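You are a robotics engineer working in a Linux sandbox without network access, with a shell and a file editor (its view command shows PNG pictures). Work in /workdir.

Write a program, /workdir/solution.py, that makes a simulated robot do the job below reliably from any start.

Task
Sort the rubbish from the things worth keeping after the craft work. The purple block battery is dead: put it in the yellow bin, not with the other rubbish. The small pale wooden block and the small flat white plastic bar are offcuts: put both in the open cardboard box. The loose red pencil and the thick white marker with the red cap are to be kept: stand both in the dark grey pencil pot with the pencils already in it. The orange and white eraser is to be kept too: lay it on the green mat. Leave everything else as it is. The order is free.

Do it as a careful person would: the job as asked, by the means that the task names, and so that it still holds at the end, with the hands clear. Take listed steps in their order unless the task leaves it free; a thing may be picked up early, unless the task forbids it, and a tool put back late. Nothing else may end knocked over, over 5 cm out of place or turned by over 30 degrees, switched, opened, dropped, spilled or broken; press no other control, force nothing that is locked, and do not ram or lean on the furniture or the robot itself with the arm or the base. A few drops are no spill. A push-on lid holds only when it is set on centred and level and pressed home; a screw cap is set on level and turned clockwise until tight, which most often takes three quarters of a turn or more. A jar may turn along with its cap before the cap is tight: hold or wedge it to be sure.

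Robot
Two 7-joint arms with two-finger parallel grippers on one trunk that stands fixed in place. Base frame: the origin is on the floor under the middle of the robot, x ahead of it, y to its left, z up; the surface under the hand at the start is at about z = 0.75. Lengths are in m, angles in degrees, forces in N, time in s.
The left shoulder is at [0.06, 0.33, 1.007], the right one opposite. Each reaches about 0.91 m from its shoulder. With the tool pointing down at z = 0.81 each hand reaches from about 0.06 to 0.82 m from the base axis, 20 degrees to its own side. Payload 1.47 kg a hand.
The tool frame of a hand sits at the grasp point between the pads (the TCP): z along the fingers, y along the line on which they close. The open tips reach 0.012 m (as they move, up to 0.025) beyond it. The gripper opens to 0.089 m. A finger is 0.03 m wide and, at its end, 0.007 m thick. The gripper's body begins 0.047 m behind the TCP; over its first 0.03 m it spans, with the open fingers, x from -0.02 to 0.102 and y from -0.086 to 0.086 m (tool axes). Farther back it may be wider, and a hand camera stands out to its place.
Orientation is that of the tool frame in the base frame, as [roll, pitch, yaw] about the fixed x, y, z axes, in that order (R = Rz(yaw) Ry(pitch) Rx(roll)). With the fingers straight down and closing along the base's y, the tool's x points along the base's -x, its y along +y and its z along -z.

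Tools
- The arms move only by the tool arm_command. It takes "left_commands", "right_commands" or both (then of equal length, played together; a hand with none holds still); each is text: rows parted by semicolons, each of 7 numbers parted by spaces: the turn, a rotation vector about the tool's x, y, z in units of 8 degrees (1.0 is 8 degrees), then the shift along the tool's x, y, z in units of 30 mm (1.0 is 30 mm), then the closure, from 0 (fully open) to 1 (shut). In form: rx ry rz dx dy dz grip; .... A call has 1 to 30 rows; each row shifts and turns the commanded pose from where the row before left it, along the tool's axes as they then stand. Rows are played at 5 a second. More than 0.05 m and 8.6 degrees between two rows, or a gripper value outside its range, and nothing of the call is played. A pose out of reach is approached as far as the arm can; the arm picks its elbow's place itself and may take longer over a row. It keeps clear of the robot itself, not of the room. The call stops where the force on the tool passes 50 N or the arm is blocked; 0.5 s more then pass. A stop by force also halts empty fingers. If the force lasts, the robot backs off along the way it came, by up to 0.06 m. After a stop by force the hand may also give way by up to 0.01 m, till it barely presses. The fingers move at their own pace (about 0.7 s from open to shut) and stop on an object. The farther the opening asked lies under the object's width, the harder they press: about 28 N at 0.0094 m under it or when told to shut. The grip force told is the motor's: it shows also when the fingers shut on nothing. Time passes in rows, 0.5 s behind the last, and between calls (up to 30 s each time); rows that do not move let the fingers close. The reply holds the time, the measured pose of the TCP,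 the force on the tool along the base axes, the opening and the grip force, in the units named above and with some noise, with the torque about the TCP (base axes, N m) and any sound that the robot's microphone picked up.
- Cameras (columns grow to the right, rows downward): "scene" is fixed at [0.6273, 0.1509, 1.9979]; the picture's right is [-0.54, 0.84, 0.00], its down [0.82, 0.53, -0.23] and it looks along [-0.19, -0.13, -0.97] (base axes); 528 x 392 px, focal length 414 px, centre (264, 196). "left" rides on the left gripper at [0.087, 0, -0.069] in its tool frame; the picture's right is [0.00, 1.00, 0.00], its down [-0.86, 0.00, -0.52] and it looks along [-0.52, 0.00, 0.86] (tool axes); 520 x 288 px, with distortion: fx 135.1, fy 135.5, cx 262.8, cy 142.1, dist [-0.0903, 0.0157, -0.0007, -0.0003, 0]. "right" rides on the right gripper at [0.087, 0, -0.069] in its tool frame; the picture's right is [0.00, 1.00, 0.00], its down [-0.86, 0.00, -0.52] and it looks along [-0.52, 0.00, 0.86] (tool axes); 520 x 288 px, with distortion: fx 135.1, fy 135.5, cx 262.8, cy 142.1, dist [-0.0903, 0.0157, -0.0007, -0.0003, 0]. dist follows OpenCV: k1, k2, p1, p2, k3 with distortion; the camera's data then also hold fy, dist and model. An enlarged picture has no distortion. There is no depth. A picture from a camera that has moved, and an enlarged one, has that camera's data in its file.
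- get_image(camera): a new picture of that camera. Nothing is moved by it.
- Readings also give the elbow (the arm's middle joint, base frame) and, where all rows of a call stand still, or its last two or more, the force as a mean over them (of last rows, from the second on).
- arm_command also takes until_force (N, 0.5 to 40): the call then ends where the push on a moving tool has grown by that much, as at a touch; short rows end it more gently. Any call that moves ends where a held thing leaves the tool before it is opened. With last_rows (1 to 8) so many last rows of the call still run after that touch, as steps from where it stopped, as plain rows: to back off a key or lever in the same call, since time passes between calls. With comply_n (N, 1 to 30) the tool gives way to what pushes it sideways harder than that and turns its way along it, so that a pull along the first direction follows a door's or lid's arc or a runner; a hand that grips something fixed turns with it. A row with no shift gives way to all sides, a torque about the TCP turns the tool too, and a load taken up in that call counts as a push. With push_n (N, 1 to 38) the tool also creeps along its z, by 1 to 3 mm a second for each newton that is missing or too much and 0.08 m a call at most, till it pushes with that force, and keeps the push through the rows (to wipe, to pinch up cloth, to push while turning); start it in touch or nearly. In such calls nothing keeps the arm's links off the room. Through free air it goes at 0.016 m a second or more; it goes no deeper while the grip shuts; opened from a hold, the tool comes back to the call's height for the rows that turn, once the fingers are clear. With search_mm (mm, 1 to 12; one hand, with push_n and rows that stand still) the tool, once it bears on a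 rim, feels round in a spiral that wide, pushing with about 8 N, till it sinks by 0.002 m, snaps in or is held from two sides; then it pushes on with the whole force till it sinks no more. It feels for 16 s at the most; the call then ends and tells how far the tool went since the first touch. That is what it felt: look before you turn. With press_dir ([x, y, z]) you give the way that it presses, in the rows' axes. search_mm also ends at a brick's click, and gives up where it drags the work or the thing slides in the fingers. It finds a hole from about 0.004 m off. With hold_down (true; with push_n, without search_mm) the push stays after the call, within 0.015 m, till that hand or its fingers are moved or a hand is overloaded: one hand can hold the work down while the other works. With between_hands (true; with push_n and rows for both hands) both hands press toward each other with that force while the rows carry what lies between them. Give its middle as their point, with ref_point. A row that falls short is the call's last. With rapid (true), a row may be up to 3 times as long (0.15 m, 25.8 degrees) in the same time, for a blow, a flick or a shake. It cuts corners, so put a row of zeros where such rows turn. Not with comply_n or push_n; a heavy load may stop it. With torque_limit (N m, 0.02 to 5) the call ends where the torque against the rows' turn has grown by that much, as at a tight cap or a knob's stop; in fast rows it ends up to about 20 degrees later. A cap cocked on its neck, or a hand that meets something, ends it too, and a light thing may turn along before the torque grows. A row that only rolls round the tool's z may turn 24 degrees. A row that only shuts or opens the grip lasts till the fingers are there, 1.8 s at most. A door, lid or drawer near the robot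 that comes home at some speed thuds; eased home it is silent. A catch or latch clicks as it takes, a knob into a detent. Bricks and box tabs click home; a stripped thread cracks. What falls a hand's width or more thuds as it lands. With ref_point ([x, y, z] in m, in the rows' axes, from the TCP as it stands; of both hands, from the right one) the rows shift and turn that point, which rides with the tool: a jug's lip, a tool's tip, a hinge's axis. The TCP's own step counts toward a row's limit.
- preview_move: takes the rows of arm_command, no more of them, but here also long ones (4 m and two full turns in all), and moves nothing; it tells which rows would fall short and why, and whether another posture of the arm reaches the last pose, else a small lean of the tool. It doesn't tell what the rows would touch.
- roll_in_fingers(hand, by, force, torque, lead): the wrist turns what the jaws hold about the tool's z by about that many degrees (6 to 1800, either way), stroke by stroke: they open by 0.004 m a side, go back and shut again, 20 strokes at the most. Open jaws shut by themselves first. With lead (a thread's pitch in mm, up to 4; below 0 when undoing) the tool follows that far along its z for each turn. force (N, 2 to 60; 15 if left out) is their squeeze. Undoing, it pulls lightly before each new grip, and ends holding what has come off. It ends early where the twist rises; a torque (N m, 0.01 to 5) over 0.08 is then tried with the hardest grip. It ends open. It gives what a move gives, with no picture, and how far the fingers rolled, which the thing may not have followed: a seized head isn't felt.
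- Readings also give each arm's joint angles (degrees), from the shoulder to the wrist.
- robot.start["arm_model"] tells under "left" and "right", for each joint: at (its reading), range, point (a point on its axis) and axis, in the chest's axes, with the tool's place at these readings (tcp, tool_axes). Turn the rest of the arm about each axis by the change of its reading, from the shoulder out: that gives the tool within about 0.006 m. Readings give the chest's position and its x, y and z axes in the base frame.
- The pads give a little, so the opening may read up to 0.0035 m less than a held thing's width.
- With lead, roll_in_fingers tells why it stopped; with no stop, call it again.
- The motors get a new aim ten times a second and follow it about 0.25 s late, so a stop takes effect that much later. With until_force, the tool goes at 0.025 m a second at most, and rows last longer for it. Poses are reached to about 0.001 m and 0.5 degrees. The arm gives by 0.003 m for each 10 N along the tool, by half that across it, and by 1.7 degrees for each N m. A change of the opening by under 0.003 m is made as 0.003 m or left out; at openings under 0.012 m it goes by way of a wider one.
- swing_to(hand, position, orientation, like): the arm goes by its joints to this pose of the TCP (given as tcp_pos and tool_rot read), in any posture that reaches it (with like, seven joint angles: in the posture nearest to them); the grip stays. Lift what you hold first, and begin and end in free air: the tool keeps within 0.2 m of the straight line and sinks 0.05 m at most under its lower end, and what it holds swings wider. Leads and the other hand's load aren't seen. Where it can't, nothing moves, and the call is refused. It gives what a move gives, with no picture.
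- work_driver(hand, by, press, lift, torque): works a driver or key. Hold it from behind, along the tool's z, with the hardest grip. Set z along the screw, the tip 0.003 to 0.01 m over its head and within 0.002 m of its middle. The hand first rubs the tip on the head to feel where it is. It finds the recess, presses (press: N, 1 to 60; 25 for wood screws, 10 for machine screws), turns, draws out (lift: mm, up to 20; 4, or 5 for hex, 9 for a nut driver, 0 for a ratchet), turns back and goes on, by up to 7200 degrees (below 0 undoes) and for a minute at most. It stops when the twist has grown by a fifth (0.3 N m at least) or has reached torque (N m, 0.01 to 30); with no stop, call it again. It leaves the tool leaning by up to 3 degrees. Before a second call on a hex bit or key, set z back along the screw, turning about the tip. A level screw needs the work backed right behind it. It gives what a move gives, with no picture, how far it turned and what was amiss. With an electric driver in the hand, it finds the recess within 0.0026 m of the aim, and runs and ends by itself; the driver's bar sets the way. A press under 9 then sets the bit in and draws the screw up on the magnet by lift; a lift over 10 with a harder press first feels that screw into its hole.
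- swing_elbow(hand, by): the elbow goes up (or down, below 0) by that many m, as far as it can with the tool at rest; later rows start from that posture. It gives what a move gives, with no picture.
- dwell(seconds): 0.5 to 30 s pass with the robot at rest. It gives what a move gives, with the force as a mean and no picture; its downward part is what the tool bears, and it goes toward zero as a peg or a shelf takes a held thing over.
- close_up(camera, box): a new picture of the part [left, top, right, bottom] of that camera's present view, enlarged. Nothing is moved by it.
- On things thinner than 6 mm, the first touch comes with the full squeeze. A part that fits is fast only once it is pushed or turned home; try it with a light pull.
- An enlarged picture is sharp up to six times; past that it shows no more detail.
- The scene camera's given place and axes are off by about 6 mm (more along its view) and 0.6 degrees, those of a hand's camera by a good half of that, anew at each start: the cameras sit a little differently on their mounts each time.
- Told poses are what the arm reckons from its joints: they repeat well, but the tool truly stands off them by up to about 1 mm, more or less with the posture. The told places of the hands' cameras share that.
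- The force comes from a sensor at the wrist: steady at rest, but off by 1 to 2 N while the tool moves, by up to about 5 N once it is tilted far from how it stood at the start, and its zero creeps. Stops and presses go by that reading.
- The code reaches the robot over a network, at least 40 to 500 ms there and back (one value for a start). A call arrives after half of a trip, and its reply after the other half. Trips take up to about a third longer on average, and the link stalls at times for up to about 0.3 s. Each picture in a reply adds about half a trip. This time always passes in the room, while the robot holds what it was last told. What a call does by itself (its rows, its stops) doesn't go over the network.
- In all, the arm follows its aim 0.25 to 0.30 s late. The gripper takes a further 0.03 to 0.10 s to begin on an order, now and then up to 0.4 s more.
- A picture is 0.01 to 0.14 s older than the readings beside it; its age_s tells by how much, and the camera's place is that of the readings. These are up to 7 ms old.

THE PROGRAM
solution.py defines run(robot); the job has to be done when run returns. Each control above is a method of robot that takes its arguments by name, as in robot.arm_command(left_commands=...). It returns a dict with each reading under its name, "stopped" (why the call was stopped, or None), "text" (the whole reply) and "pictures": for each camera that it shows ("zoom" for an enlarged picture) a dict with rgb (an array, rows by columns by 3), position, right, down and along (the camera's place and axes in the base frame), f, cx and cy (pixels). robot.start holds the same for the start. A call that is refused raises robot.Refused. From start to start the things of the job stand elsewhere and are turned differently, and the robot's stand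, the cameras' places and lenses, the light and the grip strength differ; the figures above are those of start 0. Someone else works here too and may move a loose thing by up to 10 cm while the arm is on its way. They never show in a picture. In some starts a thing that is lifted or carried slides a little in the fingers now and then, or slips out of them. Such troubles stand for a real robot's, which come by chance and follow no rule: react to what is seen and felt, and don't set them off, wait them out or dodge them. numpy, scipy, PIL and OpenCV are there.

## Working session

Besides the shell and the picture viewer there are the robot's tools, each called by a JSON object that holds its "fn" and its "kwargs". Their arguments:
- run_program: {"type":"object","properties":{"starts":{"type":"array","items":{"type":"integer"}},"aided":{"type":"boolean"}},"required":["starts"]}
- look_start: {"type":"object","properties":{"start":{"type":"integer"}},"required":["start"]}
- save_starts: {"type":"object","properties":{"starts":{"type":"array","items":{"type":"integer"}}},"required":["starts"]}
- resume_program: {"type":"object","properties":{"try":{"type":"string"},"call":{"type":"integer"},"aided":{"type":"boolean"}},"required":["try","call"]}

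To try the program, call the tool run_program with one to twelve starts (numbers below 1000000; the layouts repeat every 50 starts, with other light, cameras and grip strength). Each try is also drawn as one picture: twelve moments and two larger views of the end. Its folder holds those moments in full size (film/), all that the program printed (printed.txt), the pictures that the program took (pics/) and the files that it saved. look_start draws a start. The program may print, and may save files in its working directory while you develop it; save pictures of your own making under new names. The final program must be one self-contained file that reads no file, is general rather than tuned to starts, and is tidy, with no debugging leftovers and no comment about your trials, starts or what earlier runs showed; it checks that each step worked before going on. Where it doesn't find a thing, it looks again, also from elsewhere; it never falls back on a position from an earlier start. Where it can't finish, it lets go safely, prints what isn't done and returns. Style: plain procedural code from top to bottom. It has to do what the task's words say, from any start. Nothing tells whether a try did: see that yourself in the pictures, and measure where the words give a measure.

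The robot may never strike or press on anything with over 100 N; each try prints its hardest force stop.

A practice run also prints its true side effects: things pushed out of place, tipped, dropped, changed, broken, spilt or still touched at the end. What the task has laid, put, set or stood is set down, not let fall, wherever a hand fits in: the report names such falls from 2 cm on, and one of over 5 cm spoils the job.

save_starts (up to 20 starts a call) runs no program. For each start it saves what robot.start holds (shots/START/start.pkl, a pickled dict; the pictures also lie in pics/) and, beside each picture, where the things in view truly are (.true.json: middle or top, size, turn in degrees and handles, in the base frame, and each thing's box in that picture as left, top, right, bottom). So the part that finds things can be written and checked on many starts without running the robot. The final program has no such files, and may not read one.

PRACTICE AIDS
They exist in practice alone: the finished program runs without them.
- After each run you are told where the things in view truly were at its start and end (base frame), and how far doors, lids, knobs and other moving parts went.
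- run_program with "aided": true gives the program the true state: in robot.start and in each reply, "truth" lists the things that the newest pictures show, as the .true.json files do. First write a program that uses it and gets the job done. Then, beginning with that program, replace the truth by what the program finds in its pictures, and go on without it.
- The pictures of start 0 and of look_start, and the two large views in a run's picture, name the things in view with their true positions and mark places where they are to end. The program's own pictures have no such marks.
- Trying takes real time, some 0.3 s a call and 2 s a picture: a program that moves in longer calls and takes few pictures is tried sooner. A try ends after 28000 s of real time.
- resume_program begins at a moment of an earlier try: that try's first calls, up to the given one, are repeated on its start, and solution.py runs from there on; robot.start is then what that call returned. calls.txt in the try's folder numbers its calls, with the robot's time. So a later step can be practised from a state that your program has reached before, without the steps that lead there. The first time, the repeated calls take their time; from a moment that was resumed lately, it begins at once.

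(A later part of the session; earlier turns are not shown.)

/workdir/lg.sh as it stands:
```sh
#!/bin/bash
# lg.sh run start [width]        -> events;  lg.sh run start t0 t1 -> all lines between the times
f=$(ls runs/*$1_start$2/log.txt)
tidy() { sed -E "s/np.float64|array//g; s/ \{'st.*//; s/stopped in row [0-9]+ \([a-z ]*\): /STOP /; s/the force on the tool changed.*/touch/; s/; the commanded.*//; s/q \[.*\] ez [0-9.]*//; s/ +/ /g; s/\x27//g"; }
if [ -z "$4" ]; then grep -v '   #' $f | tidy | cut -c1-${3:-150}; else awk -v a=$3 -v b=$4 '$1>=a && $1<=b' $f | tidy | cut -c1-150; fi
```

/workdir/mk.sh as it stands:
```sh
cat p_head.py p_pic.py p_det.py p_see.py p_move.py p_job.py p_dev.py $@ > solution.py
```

```bash
cd /workdir && sed -n 1,260p p_job.py
```

```text
# ---------------------------------------------------------------- choosing grips and places

def easy(hand, options, points, height, origin=None):
    """Yield the options (a pose, its worth and more) that the arm gets to with ease, the best first."""
    options = [dict(option, pose=pose, worth=option['worth'] - strain(hand, pose), hand=hand)
               for option in options for pose in unwound(hand, option['pose'])
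               if apart(pose[:3] - 0.247 * frame(pose)[:, 2], arms[hand]['shoulder']) < 0.71]
    tried, yaw = np.zeros((0, 6)), origin and origin['pose'][3]
    for option in sorted(options, key=lambda option: (1e-5 * abs(option['pose'][3] - yaw) if origin else 0) - option['worth']):
        pose = option['pose']
        if len(tried) < 80 and not (np.abs(tried - pose) < [0.02, 0.02, 0.02, 5, 5, 5]).all(1).any():
            tried = np.vstack([tried, pose])
            if origin:
                joints = rehearse(hand, origin['joints'], origin['pose'], arc(hand, origin['pose'], pose, height), points)
            else:
                above = raised(pose, max(0, height - pose[2]))
                joints = posture(hand, above)
                joints = None if joints is None else rehearse(hand, joints, above, [pose], points)
            if joints is not None:
                yield dict(option, joints=joints)


def grip_pose(thing, quarter, tilt, roll, along):
    """The pose that takes the thing with the lowest corner of the finger tips just clear of its rest."""
    length, width, height = thing['size']
    across = length if quarter % 2 else width
    pose = np.array([0, 0, 0, thing['place'][2] + 90 * quarter, tilt, roll])
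    corner = frame(pose) @ [-0.015 * np.sign(tilt), 0, tip_length(across)]
    level = thing['base'] + max(0.001 + (across / 2 + 0.012) * abs(np.sin(np.radians(roll))), height - 0.019)
    pose[:3] = np.r_[thing['place'][:2], level] + along * heading(pose[3]) - corner
    return pose, across


def grips(hand, name, thing, points, to_stand):
    """Yield the ways to take the thing, the best first.

    A pen that is to stand is taken aslant by its top end, an offcut by one half, to lie in one end of the box.
    """
    length, width, height = thing['size']
    if to_stand:
        ways = [((0, tilt, 0, PEN_HOLD[name]), 0.01 * k) for k, tilt in enumerate(PEN_TILTS)]
    else:
        shifts = (0, length / 4, -length / 4) + ((0.05, -0.05) if name in PEN_HOLD else ()) if length > 0.04 else (0,)
        liked = -length / 4 if HOME[name] == 'box' else 0
        ways = [((quarter, tilt, roll, shift - 0.008 * np.sign(tilt)), 4e-4 * abs(tilt) + 7e-4 * abs(roll) + 0.3 * abs(shift - liked))
                for quarter in range(4) for tilt in (0, 15, -15, 30, -30) for roll in (0, 7, -7, 14, -14, 21, -21)
                for shift in (shifts if quarter % 2 == 0 else (0,))]
    near = points[apart(points, thing['place']) < 0.35]
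    options = []
    for way, cost in ways:
        pose, across = grip_pose(thing, *way)
        cost += 0.012 * sum(apart(pose, miss) < 0.015 and np.abs(nearest_turn(pose - miss, 0)[3:]).max() < 12 for miss in room['misses'])
        askew = (across + 0.012) * abs(np.sin(np.radians(way[2])))
        if across < 0.065 and askew + 0.002 < height * (0.5 if name in PEN_HOLD else 0.7):
            for play in (0.012,) if way[2] else (0.022, 0.012):
                clear = gap(near, pose, hand_boxes(across + play))
                if clear > (0.006 if to_stand else 0.001):
                    worth = min(clear, 0.012) + play / 6 - cost - (0.02 if across > 0.03 else 0)
                    options.append(dict(pose=pose, worth=worth, across=across, opening=across + play, way=way))
    return easy(hand, options, points, HIGH)


def load_of(name, thing, pose):
    """How the thing sits in a hand that took it in this pose."""
    length, width, height = thing['size']
    across = abs(np.sin(np.radians(thing['place'][2] - pose[3]))) > 0.7
    centre = (np.r_[thing['place'][:2], thing['base'] + height / 2] - pose[:3]) @ frame(pose) * [1, 0, 1]
    return dict(name=name, size=thing['size'], centre=centre, tilt=pose[4], twist=thing['place'][2] - pose[3],
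                width=length if across else width, length=width if across else length)


def pose_to_lay(load, x, y, base, yaw):
    pose = np.array([x, y, base + load['size'][2] / 2, yaw, load['tilt'], 0])
    pose[:3] -= frame(pose) @ load['centre']
    return pose


def laying_gap(load, pose, points):
    """The room round the hand and round what it holds, as it lays it down in this pose."""
    middle = np.r_[pose[:3] + frame(pose) @ load['centre'], pose[3], 0, 0]
    half = np.array([load['length'], load['width'], load['size'][2]]) / 2
    return min(gap(points, pose, hand_boxes(load['width'] + 0.008)), gap(points, middle, np.r_[-half, half][None]))


def container_options(load, container, points):
    place = things[container]['place']
    near = points[apart(points, place) < 0.17]
    taken = [thing['place'] for thing in things.values() if thing.get('site') == container]
    for drop in np.arange(0, 0.045, 0.008):
        options = []
        for yaw in place[2] + np.arange(0, 360, 15):
            spots = placed(grid(-0.04, 0.041, -0.07, 0.071, 0.01, 0).reshape(-1, 3), place)
            spots = spots[np.abs((spots - np.r_[place[:2], 0]) @ heading(yaw + 90)) < 0.021]
            poses = [pose_to_lay(load, x, y, FLOOR + drop, yaw) for x, y, _ in spots]
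            clear = [laying_gap(load, pose, near) - 0.02 * apart(pose, place) for pose in poses]
            if max(clear) > 0.005:
                pose = poses[np.argmax(clear)]
                spare = min([0.06] + [apart(pose, other) for other in taken])
                options.append(dict(pose=pose, worth=max(clear) + 0.2 * spare, drop=drop))
        if options:
            return options
    return []


def free_spots(area, load, radius):
    """Spots of the area ('mat' or 'top') with nothing within the radius, and the room that each has."""
    spots, free = room['spots'], room[area]
    for name in HOME:
        if name in things and name != load['name']:
            free = np.minimum(free, apart(spots, things[name]['place']) - things[name]['size'][0] / 2)
    chosen = (free > radius) & within(spots, WORK_AREA)
    return spots[chosen], free[chosen]


def mat_options(load, points):
    spots, free = free_spots('mat', load, 0.04)
    options = []
    for spot, spare in zip(spots, free):
        for yaw in range(0, 360, 45):
            pose = pose_to_lay(load, spot[0], spot[1], FLOOR, yaw)
            options.append(dict(pose=pose, worth=0.3 * min(spare, 0.06) - 0.05 * spot[0]))
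    options.sort(key=lambda option: -option['worth'])
    return [option for option in options[:800] if laying_gap(load, option['pose'], points) > 0.015]


def channels(radius):
    """Spots in the pot, each the best near it, where an upright pen passes the others, with the room left."""
    centre = things['pot']['place'] * [1, 1, 0]
    spots = grid(*around(centre, 0.03), 0.001, 0).reshape(-1, 3)
    spots = spots[apart(spots, centre) < POT_INSIDE - radius - 0.0005]
    pens = pot_pens()
    clear = POT_INSIDE - apart(spots, centre)
    if len(pens):
        clear = np.minimum(clear, (apart(spots[:, None], pens) - pens[:, 3]).min(1))
    for spot in room['jams']:
        clear = clear - 0.004 * (apart(spots, centre + spot) < 0.005)
    found = []
    for k in np.argsort(-clear):
        if len(found) < 6 and all(apart(spots[k], spot) > 0.012 for spot, _ in found):
            found.append((spots[k], clear[k] - radius))
    return found


def pose_to_stand(load, spot, yaw):
    pose = np.array([spot[0], spot[1], FLOOR + load['size'][0] / 2, yaw, load['tilt'] - 90, 0])
    pose[:3] -= frame(pose) @ load['centre']
    return pose


def pot_options(load, points):
    near = points[apart(points, things['pot']['place']) < 0.3]
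    options = []
    for spot, spare in channels(load['size'][2] / 2):
        for yaw in range(0, 360, 6):
            choices = []
            for drop in (0, 0.007, 0.014):
                pose = raised(pose_to_stand(load, spot, yaw), drop)
                clear = gap(near, pose, hand_boxes(load['width'] + 0.006))
                worth = min(clear, 0.005) + 0.1 * clear + 2 * min(spare, 0.002) - 0.15 * drop
                choices.append(dict(pose=pose, spot=spot, drop=drop, worth=worth, clear=clear, spare=spare))
            options.append(max(choices, key=lambda option: option['worth']))
    return [option for option in options if option['clear'] > -0.006]


def goal_of(option, load, site):
    """The option as a goal: it tells where the load's middle is to end, however it then sits in the hand."""
    return option and dict(option, site=site, middle=option['pose'][:3] + frame(option['pose']) @ load['centre'])


def best_home(hand, load, points, origin):
    home = HOME[load['name']]
    if home == 'pot':
        options = pot_options(load, points)
    elif home == 'mat':
        options = mat_options(load, points)
    else:
        options = container_options(load, home, points)
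    return goal_of(next(easy(hand, options, points, HOVER[home], origin), None), load, home)


def takers(name):
    """The hands that reach the thing's home."""
    return [hand for hand in SIDE if HOME[name] == 'mat' or apart(things[HOME[name]]['place'], arms[hand]['shoulder']) < 0.75]


def direct_job(name, thing, points):
    """The best grip with which one hand takes the thing all the way home, or None."""
    jobs = []
    for hand in takers(name):
        tried = set()
        for grip in grips(hand, name, thing, points, name in PEN_HOLD):
            if len(tried) < 3 and (grip['way'][1], grip['across']) not in tried:
                tried.add((grip['way'][1], grip['across']))
                home = best_home(hand, load_of(name, thing, grip['pose']), points, grip)
                if home:
                    jobs.append(dict(grip, worth=grip['worth'] + home['worth'], goal=home))
                    break
    return max(jobs, key=lambda job: job['worth'], default=None)


def best_stage(hand, load, points, origin):
    """A free place where this hand can lay its load for a grip that takes it home."""
    name = load['name']
    taker = min(takers(name) or [hand], key=lambda other: apart(things.get(HOME[name], things['pot'])['place'], arms[other]['shoulder']))
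    spots, free = free_spots('top', load, load['size'][0] / 2 + 0.008)
    cost = sum(np.abs(apart(spots, arms[other]['shoulder']) - 0.42) for other in (hand, taker)) - 2 * np.minimum(free, 0.11)
    tried = []
    for spot in spots[np.argsort(cost)]:
        if len(tried) >= 12 or any(apart(spot, other) < 0.04 for other in tried):
            continue
        tried.append(spot)
        options = []
        for yaw in range(0, 360, 15 if name in PEN_HOLD else 45):
            thing = dict(place=np.r_[spot[:2], yaw + load['twist']], size=load['size'], base=spot[2])
            pose = pose_to_lay(load, *spot, yaw)
            if laying_gap(load, pose, points) > 0.012:
                for other in takers(name):
                    grip = next(grips(other, name, thing, points, name in PEN_HOLD), None)
                    options += [dict(pose=pose, worth=grip['worth'])] if grip else []
        for stage in easy(hand, options, points, HOVER['table'], origin):
            return goal_of(stage, load, 'table')
    return None


def choose_job(name):
    """A grip and a goal: the thing's home if one hand can take it there, else a place to take it from anew."""
    thing, points = things[name], obstacles(name)
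    job = direct_job(name, thing, points)
    if job:
        return job
    choices = [next(grips(hand, name, thing, points, False), None) for hand in SIDE]
    for grip in sorted(filter(None, choices), key=lambda grip: -grip['worth']):
        stage = best_stage(grip['hand'], load_of(name, thing, grip['pose']), points, grip)
        if stage:
            return dict(grip, goal=stage)
    return None


# ---------------------------------------------------------------- taking and setting down

def back_off(robot, hand):
    pose = arms[hand]['pose']
    move(robot, hand, [raised(pose, 0.03)], step=0.01)
    move(robot, hand, [raised(pose, max(0.04, 0.98 - pose[2]))])


def approach(robot, name):
    """Bring an open hand over the thing, as a hand's camera shows it. Returns the job and the grip's pose, or None."""
    confirmed = False
    for _ in range(5):
        job = choose_job(name)
        if job is None:
            confirm(robot, name)
            return None
        hand, planned = job['hand'], things[name]['place']
        LOG('job', name, hand, job['pose'], job['way'][:3], job['opening'], job['goal']['site'])
        park(robot, [other for other in SIDE if other != hand])
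        arms[hand]['grip'] = 1 - job['opening'] / FULL_WIDTH
        travel(robot, hand, raised(job['pose'], 0.07))
        if not look_closely(robot, hand, name, things[name]['size'][0] / 2 + 0.045) and not confirmed:
```

```bash
cd /workdir && sed -n 261,500p p_job.py
```

```text
            confirmed = confirm(robot, name)
            if confirmed:
                continue
            return None
        thing = things[name]
        thing['place'][2] = nearest_turn(thing['place'][2], planned[2], 360 if name in PEN_HOLD else 180)
        pose, across = grip_pose(thing, *job['way'])
        pose[3] = nearest_turn(pose[3], job['pose'][3])
        if apart(pose, job['pose']) < 0.006 and abs(pose[3] - job['pose'][3]) < 10 and across == job['across']:
            return job, pose
    return None


def straddle(robot, job, pose, height):
    """Lower the open fingers to the thing's rest, on both sides of it. True if nothing was in their way."""
    hand = job['hand']
    if move(robot, hand, [raised(pose, 0.06)]) or move(robot, hand, [raised(pose, 0.012)], step=0.01, until_force=5):
        return False
    for opening in [job['opening']] + [job['across'] + 0.004] * (height < 0.006):
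        if opening < job['opening']:
            set_grip(robot, hand, opening)
        touched = feel(robot, hand, raised(pose, -0.006 if height < 0.02 else 0))
        if arms[hand]['pose'][2] > pose[2] + 0.005:
            return False
        if touched:
            move(robot, hand, [raised(arms[hand]['pose'], tip_length(job['across']) - tip_length(opening) + 0.0008)])
    return True


def take(robot, name, job, pose):
    """Close the hand on the thing. Returns the load, or None with the hand empty and clear."""
    hand, thing = job['hand'], things[name]
    if straddle(robot, job, pose, thing['size'][2]):
        width = set_grip(robot, hand, 0)
        LOG('grip', name, 'dz', arms[hand]['pose'][2] - pose[2], 'width', width)
        for size in [thing['size']] + [size for size, _ in LOOKS[name] if size[0] == thing['size'][0]]:
            load = load_of(name, dict(thing, size=size), arms[hand]['pose'])
            if abs(width - load['width']) < 0.004:
                room['origins'].setdefault(name, thing['place'])
                return dict(load, gripped=width)
        set_grip(robot, hand, job['opening'])
    LOG('take failed', name, arms[hand]['pose'] - pose)
    room['misses'].append(pose)
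    back_off(robot, hand)
    return None


def holding(hand, load):
    return arms[hand]['width'] > min(load['gripped'] - 0.004, 0.6 * load['gripped'])


def low_route(hand, load, end, bulge, points):
    """A path to the end pose that keeps the hand and its load just over what lies beneath them."""
    start = arms[hand]['pose']
    path = np.array([start] + steps(start, arc(hand, start * [1, 1, 0, 1, 1, 1] + [0, 0, end[2], 0, 0, 0], end, 0, bulge)[1:], 0.025))
    body = np.vstack([outline(load['length'], load['width'], z * load['size'][2], 1) for z in (-0.5, 0.5)])
    body = load['centre'] + body @ frame([0, 0, 0, 0, load['tilt'], 0])
    boxes = np.vstack([hand_boxes(load['width']), np.r_[body.min(0), body.max(0)]])
    for pose in path:
        near = points[apart(points, pose) < 0.25]
        pose[2] = FLOOR + 0.03 - (body @ frame(pose)[2]).min()
        while gap(near, pose, boxes) < 0.02:
            pose[2] += 0.015
    path[0, 2], path[-1, 2] = max(path[0, 2], start[2]), max(path[-1, 2], end[2])
    way = np.r_[0, np.cumsum(apart(path[1:], path[:-1]))]
    path[:, 2] = (path[:, 2] - np.maximum(0, 1.3 * np.abs(way - way[:, None]) - 0.02)).max(1)
    path = np.array(steps(start, [*path, end], 0.004))
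    moves = np.diff(path, axis=0, prepend=[start])
    rows = np.cumsum(np.maximum(np.linalg.norm(moves[:, :3], axis=1) / 0.04, np.linalg.norm(moves[:, 3:], axis=1) / 6))
    return [*path[np.unique(np.searchsorted(rows, np.arange(1, rows[-1])))], end]


def carry(robot, hand, load, end):
    """Bring the load to the pose, low and off the table's edge and the containers if the arm can. True if it got there."""
    arm, points = arms[hand], obstacles(load['name'])

    def risk(bulge):
        under = np.array(steps(arm['pose'], arc(hand, arm['pose'], end, 0, bulge), 0.01))
        under = under[np.r_[True, apart(under[1:], under[:-1]) > 0.002]]
        return 20 * abs(bulge) + (~within(under, (room['edge'] + 0.06, 0.74, -1, 1))).sum() + sum(
            4 * np.maximum(0, 1 - apart(under, things[name]['place']) / radius).sum()
            for name, radius in (('pot', 0.13), ('bin', 0.16), ('box', 0.17)) if name != HOME[load['name']] and name in things)

    path = [end]
    if apart(arm['pose'], end) > 0.02 or np.abs(arm['pose'][3:] - end[3:]).max() > 15:
        routes = (low_route(hand, load, end, bulge, points) for bulge in sorted(np.arange(-0.16, 0.17, 0.04), key=risk)[:5])
        path = next((route for route in routes if rehearse(hand, arm['joints'], arm['pose'], route, points) is not None),
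                    arc(hand, arm['pose'], end, HOVER['pot' if end[4] < load['tilt'] - 45 else 'table']))
    lifted = steps(arm['pose'], [raised(arm['pose'], 0.02)], 0.011) if path[0][2] > arm['pose'][2] + 0.02 else []
    LOG('carry', len(path), np.round(np.array(path)[::3, 2] - TABLE, 2))
    return move(robot, hand, lifted + path, step=0.045) is None and holding(hand, load)


def let_go(robot, hand, load):
    set_grip(robot, hand, max(arms[hand]['width'], load['gripped']) + 0.009)
    back_off(robot, hand)


def aim(load, goal):
    """The hand's pose that puts the load at the goal."""
    pose = np.r_[goal['middle'], goal['pose'][3], load['tilt'] - 90 * (goal['site'] == 'pot'), 0]
    pose[:3] -= frame(pose) @ load['centre']
    return pose


def check_site(robot, hand, goal):
    """Look at the goal's container from over it. Returns the goal as the container stands now, and if it was seen."""
    site = goal['site']
    before = things[site]
    if not look_closely(robot, hand, site, 0.12 if site == 'pot' else 0.2):
        return goal, False
    was, now = before['place'], things[site]['place']
    now[2] = was[2] if site == 'pot' else nearest_turn(now[2], was[2], 180)
    LOG('site', site, now - was)
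    if apart(now, was) < 0.012 and abs(now[2] - was[2]) < 5:
        now = was
    things[site] = dict(before, place=now)
    middle = placed((goal['middle'] - [*was[:2], TABLE]) @ turn([0, 0, np.radians(was[2])]), now)
    return dict(goal, middle=middle, pose=goal['pose'] + [0, 0, 0, now[2] - was[2], 0, 0]), True


def lower(robot, hand, load, goal, sure):
    """Lower the load till it touches, by feel all the way unless the way is sure. Returns how far short of the goal that was."""
    pose, stopped = aim(load, goal), None
    above = raised(pose, arms[hand]['pose'][2] - pose[2])
    if goal['site'] == 'pot':
        inward = np.r_[things['pot']['place'][:2] - goal['middle'][:2], 0, 0, 0, 0] * 0.2
        depth = POT_HEIGHT - 0.003 - goal['drop']
        move(robot, hand, [above + inward])
        way_in = [raised(pose + inward, depth - 0.006), raised(pose, depth - 0.016), raised(pose, 0.012)]
        stopped = move(robot, hand, way_in, step=0.01, until_force=4)
    elif above[2] > pose[2] + 0.05:
        stopped = move(robot, hand, [above, raised(pose, 0.04)], **({} if sure else {'until_force': 4}))
    if not stopped and holding(hand, load):
        feel(robot, hand, raised(pose, 0 if goal.get('drop') else -0.01))
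    LOG('lowered', load['name'], arms[hand]['pose'][2] - pose[2], arms[hand]['width'])
    return arms[hand]['pose'][2] - pose[2]


def deliver(robot, job, taken):
    """Set the load down at the job's goal. True if it was; else it has slipped out or is put back."""
    hand, name, goal, load = job['hand'], taken['name'], job['goal'], taken
    site, origin = goal['site'], dict(pose=arms[hand]['pose'], middle=np.r_[things[name]['place'][:2], FLOOR + load['size'][2] / 2], site='table')
    for attempt in range(5):
        if goal is None or not holding(hand, load):
            break
        pose = aim(load, goal)
        sure = site not in things or (site in CONTAINERS and attempt == 0 and unmoved(robot, site))
        LOG('goal', name, pose, *['%s %.4f' % (k, goal[k]) for k in ('worth', 'drop', 'clear', 'spare') if k in goal])
        if carry(robot, hand, load, raised(pose, 0.04 if sure else HOVER[site] - pose[2])):
            if not sure:
                goal, sure = check_site(robot, hand, goal)
            if site == 'pot':
                load = seat(robot, hand, taken)
            change = aim(load, goal) - pose
            if np.linalg.norm(change[:3]) < 0.02 and abs(change[3]) < 6 and abs(change[4]) < 3:
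                if lower(robot, hand, load, goal, sure) < 0.012 + 0.005 * attempt:
                    let_go(robot, hand, load)
                    things[name] = dict(size=load['size'], base=FLOOR, site=site, place=np.r_[goal['middle'][:2], pose[3] + load['twist']])
                    return True
                if site == 'pot':
                    room['jams'].append((goal['middle'] - things['pot']['place']) * [1, 1, 0])
                move(robot, hand, [raised(arms[hand]['pose'], max(0.03, HOVER[site] - arms[hand]['pose'][2]))], step=0.02)
        if holding(hand, load):
            goal = (best_stage if site == 'table' else best_home)(hand, load, obstacles(name), arms[hand])
    LOG('deliver failed', name, arms[hand]['width'])
    if holding(hand, load):
        carry(robot, hand, load, raised(aim(load, origin), 0.04))
        lower(robot, hand, load, origin, False)
    let_go(robot, hand, load)
    if site == 'pot':
        del things['pot']['pens']
    return False


# ---------------------------------------------------------------- the job

def arrived(robot, hand, name):
    """Look whether the thing that was just let go is at its home."""
    if name in PEN_HOLD:
        del things[name]
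        count = len(things['pot']['pens'])
        inspect_pot(robot)
        return len(things['pot']['pens']) > count
    return look_closely(robot, hand, name, 0.09) and things[name]['site'] == HOME[name]


def bring_home(robot, name, loose):
    """Find the thing and take it home, trying again after a slip or a miss. True once it is there."""
    home, set_down, room['decoys'] = HOME[name], False, []
    for _ in range(8):
        survey(robot, loose)
        for needed in ('pot', home):
            if needed != 'mat' and needed not in things and not search(robot, needed):
                return False
        if 'pens' not in things['pot']:
            inspect_pot(robot)
        if set_down and things.get(name, dict(site=home))['site'] == home:
            return True
        if name not in things and not search(robot, name):
            return False
        refused = len(room['decoys'])
        ready = approach(robot, name)
        if not ready and len(room['decoys']) == refused:
            return set_down or things[name]['site'] == home
        load = ready and take(robot, name, *ready)
        if load:
            set_down = deliver(robot, ready[0], load) and things[name]['site'] == home
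            if set_down and arrived(robot, ready[0]['hand'], name):
                return True
    return set_down


def strays(robot, names):
    """Those of the things that the cameras show lying away from their homes."""
    survey(robot, list(HOME))
    return [name for name in names if name in things and things[name]['site'] != HOME[name]
            and confirm(robot, name) and things[name]['site'] != HOME[name]]


def run(robot):
    cv2.setNumThreads(1)
    things.clear()
    room.clear()
    room.update(jams=[], misses=[], decoys=[], origins={}, edge=0)
    set_up_arms(robot.start)
    calibrate(robot)
    loose = list(HOME)
    for daring in (0, 0.4, 0.7):
        room['daring'] = daring
        for name in loose[:]:
            if bring_home(robot, name, loose):
                loose.remove(name)
                LOG('DONE', name)
        loose += strays(robot, [name for name in HOME if name not in loose])
        if not loose:
            break
    park(robot)
    for name in loose:
        print('Not done: the %s is not %s the %s.' % (name, 'on' if HOME[name] == 'mat' else 'in', HOME[name]))
```

```bash
cd /workdir && sh mk.sh && cp p_*.py bak/ && ./lg.sh 022 28 560 700 | cut -c1-210 | head -70
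```

```text
 562.1 #254 l [0.08 0.7395 1.0499] w 0.0167 F [0.3, 0.7, -0.2] 
 564.5 #255 l [0.0801 0.7406 1.0499] w 0.0167 F [0.1, 0.9, 0.3] 
 564.5 # spot box scene 0.56 [ 0.43 0.423 174. ]
 564.5 # err box scene 0.56 [-5.4 0.1 0. ]
 564.5 # spot bin scene 0.72 [ 0.422 -0.428 20.49 ]
 564.5 # err bin scene 0.72 [3.2 0.9 0.5]
 564.5 # spot pot scene 0.34 [0.578 0.099 2.955]
 564.5 # err pot scene 0.34 [-3.2 -1. 0. ]
 564.5 # spot pencil scene 0.79 [ 0.399 0.068 179.665]
 564.5 # err pencil scene 0.79 [ 0.3 -1.4 -0.3]
 564.5 job pencil left [ 0.339 0.068 0.7779 179.6654 55. 0. ] (0, 55, 0) 0.03 pot
 592.2 #263 l [0.4279 0.4781 1.0248] w 0.0167 F [-0.2, 1.0, -0.3] 
 595.0 #264 l [0.3386 0.0677 1.0002] w 0.0167 F [0.2, 1.0, -0.1] 
 597.2 #265 l [0.3391 0.0685 0.8477] w 0.0297 F [-0.1, 0.8, 0.0] 
 597.2 # spot pencil hand 0.84 [ 0.401 0.069 179.766]
 597.2 # err pencil hand 0.84 [ 1.7 -0.5 -0.2]
 599.7 #267 l [0.3416 0.0685 0.8377] w 0.0297 F [0.0, 0.6, 0.0] 
 603.0 #268 l [0.34 0.0693 0.7898] w 0.0297 F [-0.1, 0.9, -0.4] 
 605.0 #269 l [0.3407 0.0681 0.7768] w 0.0297 F [-0.5, 0.8, 0.9] STOP touch
 606.6 #270 l [0.3407 0.0681 0.7779] w 0.0297 F [0.0, 1.1, 0.0] 
 608.0 #271 l [0.3407 0.0681 0.7779] w 0.0079 F [0.0, 1.0, 0.0] 
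 608.0 # truth blunt pencil [0.399, 0.069, 0.753] 180.0 -> [0.399, 0.068, 0.754] -180.0 0 hand 0.06
 608.0 grip pencil dz 0.0 width 0.0079
 608.0 goal pencil [ 0.5565 0.1036 0.896 288. -34.9 0. ] worth 0.0037 drop 0.0140 clear 0.0039 spare 0.0026
 608.0 carry 28 [0.07 0.18 0.22 0.27 0.29 0.3 0.29 0.3 0.31 0.3 ]
 614.9 #272 l [0.5143 0.0748 1.0397] w 0.0 F [0.0, 0.7, 0.0] STOP the held thing left the tool
 614.9 MOVED blunt pencil [0.399, 0.068, 0.754] -180.0 -> [0.435, -0.086, 0.753] -157.0 120 hand 0.34
 614.9 deliver failed pencil 0.0
 616.3 #273 l [0.5142 0.0748 1.0398] w 0.0167 F [-0.1, 0.7, -0.1] 
 618.6 #274 l [0.5141 0.0752 1.0697] w 0.0167 F [0.2, 1.0, -0.2] 
 620.2 #275 l [0.5139 0.0747 1.0798] w 0.0167 F [0.0, 0.7, -0.4] 
 623.6 #276 l [0.4685 0.5545 1.0644] w 0.0167 F [-0.2, 0.7, 0.1] 
 626.2 #277 l [0.0801 0.7395 1.0499] w 0.0167 F [-0.3, 1.0, -0.2] 
 628.6 #278 l [0.0799 0.7405 1.0502] w 0.0167 F [0.2, 0.8, 0.1] 
 628.6 # spot box scene 0.56 [ 0.43 0.423 174. ]
 628.6 # err box scene 0.56 [-5.4 0.1 0. ]
 628.6 # spot bin scene 0.72 [ 0.422 -0.428 20.565]
 628.6 # err bin scene 0.72 [3.2 0.6 0.6]
 628.6 # spot pot scene 0.38 [0.578 0.099 1.013]
 628.6 # err pot scene 0.38 [-3.3 -1.4 0. ]
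 628.6 # spot pencil scene 0.76 [ 0.434 -0.086 203.18 ]
 628.6 # err pencil scene 0.76 [-0.6 0.1 0.2]
 640.9 #286 l [0.4833 0.5486 1.0252] w 0.0167 F [-0.2, 0.9, -0.3] 
 644.1 #287 l [0.515 0.0358 1.0001] w 0.0167 F [0.0, 1.3, 0.0] 
 646.6 #288 l [0.5155 0.0349 0.9864] w 0.0889 F [-0.3, 1.0, 0.0] 
 651.4 #290 l [0.5551 0.1909 1. ] w 0.0889 F [0.2, 0.8, 0.0] 
 653.0 #291 l [0.5553 0.1905 0.9858] w 0.0889 F [0.2, 1.0, 0.0] 
 655.4 #293 l [0.5377 0.0887 1.0061] w 0.0889 F [0.0, 1.0, -0.4] 
 657.0 #294 l [0.5367 0.0887 1.0061] w 0.0889 F [-0.3, 1.2, -0.3] 
 657.0 pens 7 [4, 4, 4, 10, 4, 4, 4] [-0.9 1.1]
 657.0 job pencil left [ 0.3791 -0.1096 0.7779 203.1795 55. 0. ] (0, 55, 0) 0.03 pot
 671.2 #296 l [ 0.3786 -0.1098 1.0004] w 0.0889 F [0.2, 1.1, -0.3] 
 673.4 #297 l [ 0.3794 -0.1094 0.8471] w 0.0297 F [0.2, 1.3, -0.1] 
 673.4 # spot pencil hand 0.88 [ 0.436 -0.085 202.902]
 673.4 # err pencil hand 0.88 [ 1.1 1.3 -0.1]
 675.9 #299 l [ 0.3812 -0.1087 0.8381] w 0.0297 F [0.3, 0.7, -0.1] 
 679.2 #300 l [ 0.3808 -0.108 0.7895] w 0.0297 F [0.3, 1.1, -0.2] 
 681.3 #301 l [ 0.3807 -0.1086 0.777 ] w 0.0297 F [0.2, 1.0, 0.3] STOP touch
 682.9 #302 l [ 0.3804 -0.1086 0.7782] w 0.0297 F [0.3, 1.3, -0.3] 
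 684.7 #303 l [ 0.3804 -0.1086 0.7782] w 0.0079 F [0.5, 1.3, -0.2] 
 684.7 grip pencil dz 0.0003 width 0.0079
 684.7 goal pencil [ 0.5509 0.0849 0.8966 78. -34.9 0. ] worth 0.0064 drop 0.0140 clear 0.0044 spare 0.0035
 684.7 carry 27 [0.07 0.1 0.11 0.14 0.17 0.21 0.25 0.29 0.3 ]
 692.2 #304 l [0.5505 0.0853 1.0499] w 0.0079 F [0.4, 1.2, -0.5] 
 692.2 # truth blunt pencil [0.435, -0.086, 0.754] -157.0 -> [0.556, 0.108, 0.991] -169.0 90 hand 0.06
 693.4 #305 l [0.5502 0.0856 1.0493] w 0.0079 F [0.3, 1.3, 0.0] 
 693.4 # truth blunt pencil [0.556, 0.108, 0.991] -169.0 -> [0.556, 0.109, 0.99] -132.0 90 hand 0.06
 693.4 # truth blunt pencil [0.556, 0.109, 0.99] -132.0 -> [0.556, 0.109, 0.99] -137.0 90 hand 0.06
 693.4 # spot pot hand 0.26 [0.579 0.101 7.605]
 693.4 # err pot hand 0.26 [-2. 1.4 0. ]
```

{"fn": "run_program", "kwargs": {"starts": [35,36,37,38,55,56], "aided": true}}

```text
start 35: the program ran to its end; ended at 664 s after 294 calls; force stops 0; side effects: none; picture: runs/023_start35/film.png
truly, at the start (base frame, m): block battery middle [0.441, -0.171, 0.774], turned 97.0 degrees; used battery bin middle [0.318, -0.325, 0.812], turned -62.0 degrees; beech block middle [0.418, -0.108, 0.754], turned 79.0 degrees; open cardboard box middle [0.337, 0.576, 0.82], turned 30.0 degrees; acrylic bar middle [0.6, 0.25, 0.755], turned -90.0 degrees; eraser middle [0.358, -0.069, 0.756], turned 116.0 degrees; craft mat middle [0.766, 0.05, 0.751], turned -90.0 degrees; blunt pencil middle [0.277, 0.13, 0.753], turned 36.0 degrees; pencil pot middle [0.48, 0.1, 0.797], turned -90.0 degrees; marker pen middle [0.503, -0.118, 0.759], turned 114.0 degrees; pencil middle [0.468, 0.117, 0.831], turned 153.0 degrees; pencil middle [0.476, 0.082,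 0.828], turned -76.0 degrees; pencil middle [0.485, 0.115, 0.825], turned 107.0 degrees; pencil middle [0.467, 0.097, 0.82], turned -132.0 degrees; pencil middle [0.495, 0.088, 0.83], turned -13.0 degrees; pencil middle [0.5, 0.102, 0.83], turned 38.0 degrees
truly, at the end (base frame, m): block battery middle [0.328, -0.342, 0.778], turned 27.0 degrees; used battery bin middle [0.318, -0.325, 0.813], turned -62.0 degrees; beech block middle [0.356, 0.542, 0.76], turned 120.0 degrees; open cardboard box middle [0.337, 0.576, 0.82], turned 30.0 degrees; acrylic bar middle [0.316, 0.612, 0.758], turned -60.0 degrees; eraser middle [0.61, 0.28, 0.759], turned 135.0 degrees; craft mat middle [0.767, 0.049, 0.751], turned -90.0 degrees; blunt pencil middle [0.46, 0.109, 0.823], turned -84.0 degrees; pencil pot middle [0.48, 0.1, 0.797], turned -90.0 degrees; marker pen middle [0.497, 0.114, 0.822], turned 173.0 degrees
truly, parts that move: shavings drawer slides from 0 (shut) to 48 (open) mm: -0 at the start, -0 to -0 on the way, -0 at the end; glue gun trigger slides from 0 (shut) to 10 (open) mm: -0 at the start, -0 to -0 on the way, -0 at the end

start 36: the program ran to its end; ended at 626 s after 303 calls; force stops 0; side effects: none; picture: runs/023_start36/film.png
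truly, at the start (base frame, m): block battery middle [0.376, -0.022, 0.774], turned -57.0 degrees; used battery bin middle [0.404, -0.451, 0.812], turned 4.0 degrees; beech block middle [0.466, -0.072, 0.754], turned 16.0 degrees; open cardboard box middle [0.383, 0.389, 0.82], turned -31.0 degrees; acrylic bar middle [0.65, 0.25, 0.755], turned -90.0 degrees; eraser middle [0.275, -0.277, 0.756], turned 69.0 degrees; craft mat middle [0.816, 0.05, 0.751], turned -90.0 degrees; blunt pencil middle [0.317, 0.064, 0.753], turned 149.0 degrees; pencil pot middle [0.53, 0.1, 0.797], turned -90.0 degrees; marker pen middle [0.5, -0.134, 0.759], turned -21.0 degrees; pencil middle [0.518, 0.117, 0.831], turned 153.0 degrees; pencil middle [0.526, 0.082, 0.828], turned -76.0 degrees; pencil middle [0.517, 0.097, 0.82], turned -132.0 degrees; pencil middle [0.545, 0.088, 0.83], turned -13.0 degrees; pencil middle [0.535, 0.115, 0.825], turned 107.0 degrees; pencil middle [0.55, 0.102, 0.83], turned 38.0 degrees
truly, at the end (base frame, m): block battery middle [0.424, -0.453, 0.778], turned -88.0 degrees; used battery bin middle [0.404, -0.451, 0.812], turned 4.0 degrees; beech block middle [0.4, 0.426, 0.76], turned -120.0 degrees; open cardboard box middle [0.383, 0.39, 0.82], turned -31.0 degrees; acrylic bar middle [0.361, 0.359, 0.758], turned 60.0 degrees; eraser middle [0.65, 0.281, 0.759], turned 45.0 degrees; craft mat middle [0.816, 0.05, 0.751], turned -90.0 degrees; blunt pencil middle [0.506, 0.108, 0.823], turned -120.0 degrees; pencil pot middle [0.53, 0.1, 0.797], turned -90.0 degrees; marker pen middle [0.547, 0.114, 0.821], turned 63.0 degrees
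truly, parts that move: shavings drawer slides from 0 (shut) to 48 (open) mm: -0 at the start, -0 to -0 on the way, -0 at the end; glue gun trigger slides from 0 (shut) to 10 (open) mm: -0 at the start, -0 to -0 on the way, -0 at the end; tester button slides from 0 (shut) to 2 (open) mm: -0 at the start, -0 to -0 on the way, -0 at the end

start 37: the program ran to its end; ended at 706 s after 310 calls; force stops 0; side effects: none; picture: runs/023_start37/film.png
truly, at the start (base frame, m): block battery middle [0.504, 0.001, 0.774], turned 1.0 degrees; used battery bin middle [0.377, -0.351, 0.812], turned 152.0 degrees; beech block middle [0.424, 0.051, 0.754], turned -48.0 degrees; open cardboard box middle [0.354, 0.382, 0.82], turned -90.0 degrees; acrylic bar middle [0.65, 0.25, 0.755], turned -90.0 degrees; eraser middle [0.365, -0.156, 0.756], turned 169.0 degrees; craft mat middle [0.816, 0.05, 0.751], turned -90.0 degrees; blunt pencil middle [0.409, -0.013, 0.753], turned -1.0 degrees; pencil pot middle [0.53, 0.1, 0.797], turned -90.0 degrees; marker pen middle [0.553, -0.057, 0.759], turned 93.0 degrees; pencil middle [0.518, 0.117, 0.831], turned 153.0 degrees; pencil middle [0.526, 0.082, 0.828], turned -76.0 degrees; pencil middle [0.517, 0.097, 0.82], turned -132.0 degrees; pencil middle [0.535, 0.115, 0.825], turned 107.0 degrees; pencil middle [0.545, 0.088, 0.83], turned -13.0 degrees; pencil middle [0.55, 0.102, 0.83], turned 38.0 degrees
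truly, at the end (base frame, m): block battery middle [0.398, -0.359, 0.778], turned -29.0 degrees; used battery bin middle [0.377, -0.351, 0.813], turned 152.0 degrees; beech block middle [0.395, 0.374, 0.76], turned 149.0 degrees; open cardboard box middle [0.354, 0.382, 0.82], turned -90.0 degrees; acrylic bar middle [0.317, 0.385, 0.758], turned -1.0 degrees; eraser middle [0.651, 0.281, 0.759], turned 180.0 degrees; craft mat middle [0.816, 0.05, 0.751], turned -90.0 degrees; blunt pencil middle [0.535, 0.076, 0.823], turned 105.0 degrees; pencil pot middle [0.53, 0.1, 0.797], turned -90.0 degrees; marker pen middle [0.548, 0.114, 0.822], turned 63.0 degrees
truly, parts that move: shavings drawer slides from 0 (shut) to 48 (open) mm: -0 at the start, -0 to -0 on the way, -0 at the end; glue gun trigger slides from 0 (shut) to 10 (open) mm: -0 at the start, -0 to -0 on the way, -0 at the end; tester button slides from 0 (shut) to 2 (open) mm: -0 at the start, -0 to -0 on the way, -0 at the end

start 38: the program ran to its end; ended at 599 s after 293 calls; force stops 0; side effects: none; picture: runs/023_start38/film.png
truly, at the start (base frame, m): block battery middle [0.301, -0.148, 0.774], turned 137.0 degrees; used battery bin middle [0.373, -0.496, 0.812], turned 76.0 degrees; beech block middle [0.424, -0.164, 0.754], turned -129.0 degrees; open cardboard box middle [0.375, 0.409, 0.82], turned -21.0 degrees; acrylic bar middle [0.65, 0.2, 0.755], turned -90.0 degrees; eraser middle [0.426, -0.003, 0.756], turned 34.0 degrees; craft mat middle [0.816, 0.0, 0.751], turned -90.0 degrees; blunt pencil middle [0.348, 0.162, 0.753], turned 9.0 degrees; pencil pot middle [0.53, 0.05, 0.797], turned -90.0 degrees; marker pen middle [0.449, -0.269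, 0.759], turned -160.0 degrees; pencil middle [0.518, 0.067, 0.831], turned 153.0 degrees; pencil middle [0.526, 0.032, 0.828], turned -76.0 degrees; pencil middle [0.517, 0.047, 0.82], turned -132.0 degrees; pencil middle [0.535, 0.065, 0.825], turned 107.0 degrees; pencil middle [0.545, 0.038, 0.83], turned -13.0 degrees; pencil middle [0.55, 0.052, 0.83], turned 38.0 degrees
truly, at the end (base frame, m): block battery middle [0.379, -0.478, 0.778], turned 165.0 degrees; used battery bin middle [0.373, -0.496, 0.812], turned 76.0 degrees; beech block middle [0.387, 0.448, 0.76], turned -111.0 degrees; open cardboard box middle [0.375, 0.409, 0.82], turned -21.0 degrees; acrylic bar middle [0.359, 0.373, 0.758], turned 69.0 degrees; eraser middle [0.65, 0.23, 0.759], turned 90.0 degrees; craft mat middle [0.816, 0.0, 0.751], turned -90.0 degrees; blunt pencil middle [0.509, 0.058, 0.823], turned -119.0 degrees; pencil pot middle [0.53, 0.049, 0.797], turned -91.0 degrees; marker pen middle [0.536, 0.028, 0.821], turned -62.0 degrees
truly, parts that move: shavings drawer slides from 0 (shut) to 48 (open) mm: -0 at the start, -0 to -0 on the way, -0 at the end; glue gun trigger slides from 0 (shut) to 10 (open) mm: -0 at the start, -0 to -0 on the way, -0 at the end

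start 55: the program ran to its end; ended at 710 s after 360 calls; force stops 0; side effects: none; picture: runs/023_start55/film.png
truly, at the start (base frame, m): block battery middle [0.31, -0.045, 0.774], turned -114.0 degrees; used battery bin middle [0.364, -0.331, 0.812], turned 55.0 degrees; beech block middle [0.379, -0.052, 0.754], turned 177.0 degrees; open cardboard box middle [0.372, 0.376, 0.82], turned -79.0 degrees; acrylic bar middle [0.65, 0.25, 0.755], turned -90.0 degrees; eraser middle [0.371, -0.132, 0.756], turned 86.0 degrees; craft mat middle [0.816, 0.05, 0.751], turned -90.0 degrees; blunt pencil middle [0.315, 0.159, 0.753], turned -9.0 degrees; pencil pot middle [0.53, 0.1, 0.797], turned -90.0 degrees; marker pen middle [0.512, -0.059, 0.759], turned 84.0 degrees; pencil middle [0.518, 0.117, 0.831], turned 153.0 degrees; pencil middle [0.526, 0.082, 0.828], turned -76.0 degrees; pencil middle [0.517, 0.097, 0.82], turned -132.0 degrees; pencil middle [0.535, 0.115, 0.825], turned 107.0 degrees; pencil middle [0.545, 0.088, 0.83], turned -13.0 degrees; pencil middle [0.55, 0.102, 0.83], turned 38.0 degrees
truly, at the end (base frame, m): block battery middle [0.374, -0.314, 0.778], turned -127.0 degrees; used battery bin middle [0.364, -0.331, 0.813], turned 55.0 degrees; beech block middle [0.414, 0.387, 0.76], turned 26.0 degrees; open cardboard box middle [0.372, 0.376, 0.82], turned -79.0 degrees; acrylic bar middle [0.316, 0.378, 0.758], turned 177.0 degrees; eraser middle [0.659, 0.279, 0.759], turned 91.0 degrees; craft mat middle [0.816, 0.05, 0.751], turned -90.0 degrees; blunt pencil middle [0.538, 0.076, 0.823], turned 149.0 degrees; pencil pot middle [0.531, 0.101, 0.797], turned -91.0 degrees; marker pen middle [0.55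, 0.115, 0.822], turned 128.0 degrees
truly, parts that move: shavings drawer slides from 0 (shut) to 48 (open) mm: -0 at the start, -0 to -0 on the way, -0 at the end; glue gun trigger slides from 0 (shut) to 10 (open) mm: -0 at the start, -0 to -0 on the way, -0 at the end

start 56: the program ran to its end; ended at 801 s after 339 calls; force stops 0; side effects: none; picture: runs/023_start56/film.png
truly, at the start (base frame, m): block battery middle [0.399, -0.093, 0.774], turned -16.0 degrees; used battery bin middle [0.336, -0.429, 0.812], turned -15.0 degrees; beech block middle [0.508, -0.084, 0.754], turned -74.0 degrees; open cardboard box middle [0.382, 0.44, 0.82], turned -31.0 degrees; acrylic bar middle [0.65, 0.25, 0.755], turned -90.0 degrees; eraser middle [0.307, 0.104, 0.756], turned -158.0 degrees; craft mat middle [0.816, 0.05, 0.751], turned -90.0 degrees; blunt pencil middle [0.367, 0.187, 0.753], turned -8.0 degrees; pencil pot middle [0.53, 0.1, 0.797], turned -90.0 degrees; marker pen middle [0.38, -0.147, 0.759], turned -169.0 degrees; pencil middle [0.518, 0.117, 0.831], turned 153.0 degrees; pencil middle [0.526, 0.082, 0.828], turned -76.0 degrees; pencil middle [0.517, 0.097, 0.82], turned -132.0 degrees; pencil middle [0.535, 0.115, 0.825], turned 107.0 degrees; pencil middle [0.545, 0.088, 0.83], turned -13.0 degrees; pencil middle [0.55, 0.102, 0.83], turned 38.0 degrees
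truly, at the end (base frame, m): block battery middle [0.356, -0.437, 0.778], turned -106.0 degrees; used battery bin middle [0.336, -0.429, 0.812], turned -15.0 degrees; beech block middle [0.403, 0.477, 0.76], turned -121.0 degrees; open cardboard box middle [0.382, 0.441, 0.82], turned -31.0 degrees; acrylic bar middle [0.363, 0.41, 0.758], turned 59.0 degrees; eraser middle [0.659, 0.279, 0.759], turned -180.0 degrees; craft mat middle [0.816, 0.05, 0.751], turned -90.0 degrees; blunt pencil middle [0.538, 0.075, 0.823], turned 124.0 degrees; pencil pot middle [0.532, 0.101, 0.797], turned -93.0 degrees; marker pen middle [0.55, 0.115, 0.821], turned 87.0 degrees
truly, parts that move: shavings drawer slides from 0 (shut) to 48 (open) mm: -0 at the start, -0 to -0 on the way, -0 at the end; glue gun trigger slides from 0 (shut) to 10 (open) mm: -0 at the start, -0 to -0 on the way, -0 at the end; tester button slides from 0 (shut) to 2 (open) mm: -0 at the start, -0 to -0 on the way, -0 at the end
```

```bash
cd /workdir && ./ev.sh 023 | cut -c1-200; cat ev.sh
```

```text
[35] pens6|bat|w30|bar|w26| 270.3 unseen block hand|blo|w15|era|mar-relay|mar|pens7|pen|pens7|t649 cpu209 mem310
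[36] pens6|bat|w30|bar|[0. 0.86 0.87]|w27| 212.8 WRONG bar hand 1.00 [-3.5 -2.2 -0.6]|blo|w24|era|mar-relay|mar|pens7|pen-relay| 499.1 WRONG pencil hand 0.52 [-3.2 1.4 0.1]|pen| 578.0 WRONG pot hand 0
[37] pens6|bat|w30|bar|[0. 0.77]|w27| 229.4 WRONG bar hand 1.00 [-3. -0.8 -0.6]|blo|w19|era|mar-relay|mar|pens6|pen-relay| 569.7 WRONG pencil hand 0.73 [-3.2 0.4 -1. ]|pen|pens8|t702 cpu201 mem317
[38] pens6|bat|w29|bar|w27| 204.9 WRONG bar hand 1.00 [-1.3 -3.2 -0.9]|blo|w25|era|mar-relay|mar|pens6|pen|pens6|t587 cpu198 mem314
[55] pens6|bat|w30|short 0.0042|bar|w27| 195.0 deliver failed bar 0.0|bar|w19|blo|w19| 315.7 WRONG block hand 0.96 [ 3.3 2.2 -1. ]|era| 360.6 deliver failed eraser 0.0|era|mar-relay|mar|pens6|pen-rela
[56] pens6|bat|w30|bar|w27|blo|w24|era|mar-relay|mar| 478.6 deliver failed marker 0.0|pens6|mar|pens7|pen-relay|pen|pens7|t784 cpu248 mem322
#!/bin/bash
# ev.sh RUN : unusual events of each try
for d in runs/$1_start*; do s=${d##*start}; echo -n "[$s] "; ./lg.sh $1 $s 200 | awk '
/WRONG|unseen|failed|REFUSED|Error|File/ && !(/unseen .* scene/) && !(/WRONG marker hand/) {k=$2" "$3" "$4; if (!(k in seen) || /failed/) {seen[k]=1; printf "%s|", substr($0,1,58)}}
/MOVED/ && $NF>0.2 {printf "%s|", substr($0,1,100)}
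$2=="pens" {printf "pens%s|", $3}
$2=="job" {printf "%s%s|", substr($3,1,3), ($NF=="table"?"-relay":"")}
$2=="seat" && ($4<0.6 || $5>0.004 || $5<-0.004 || $6>3 || $6<-3) {printf "seat %.2f %s %s|", $4,$5,$6}
$2=="unmoved" && !/0\.9[1-9]|1\./ {printf "%s|", substr($0,index($0,"[")) }
$2=="goal" && /drop/ && $3!="pencil" && $3!="marker" {printf "w%.0f%s|", $(NF-2)*1000, ($NF>0?" DROP":"") }
$2=="lowered" && ($4>0.004) {printf "short %s|", $4}
$2=="carry" && 0 {}
$2=="cpu" {printf "t%d cpu%d mem%d", $1, $3, $4}' | tr -s ' '; echo; done
```

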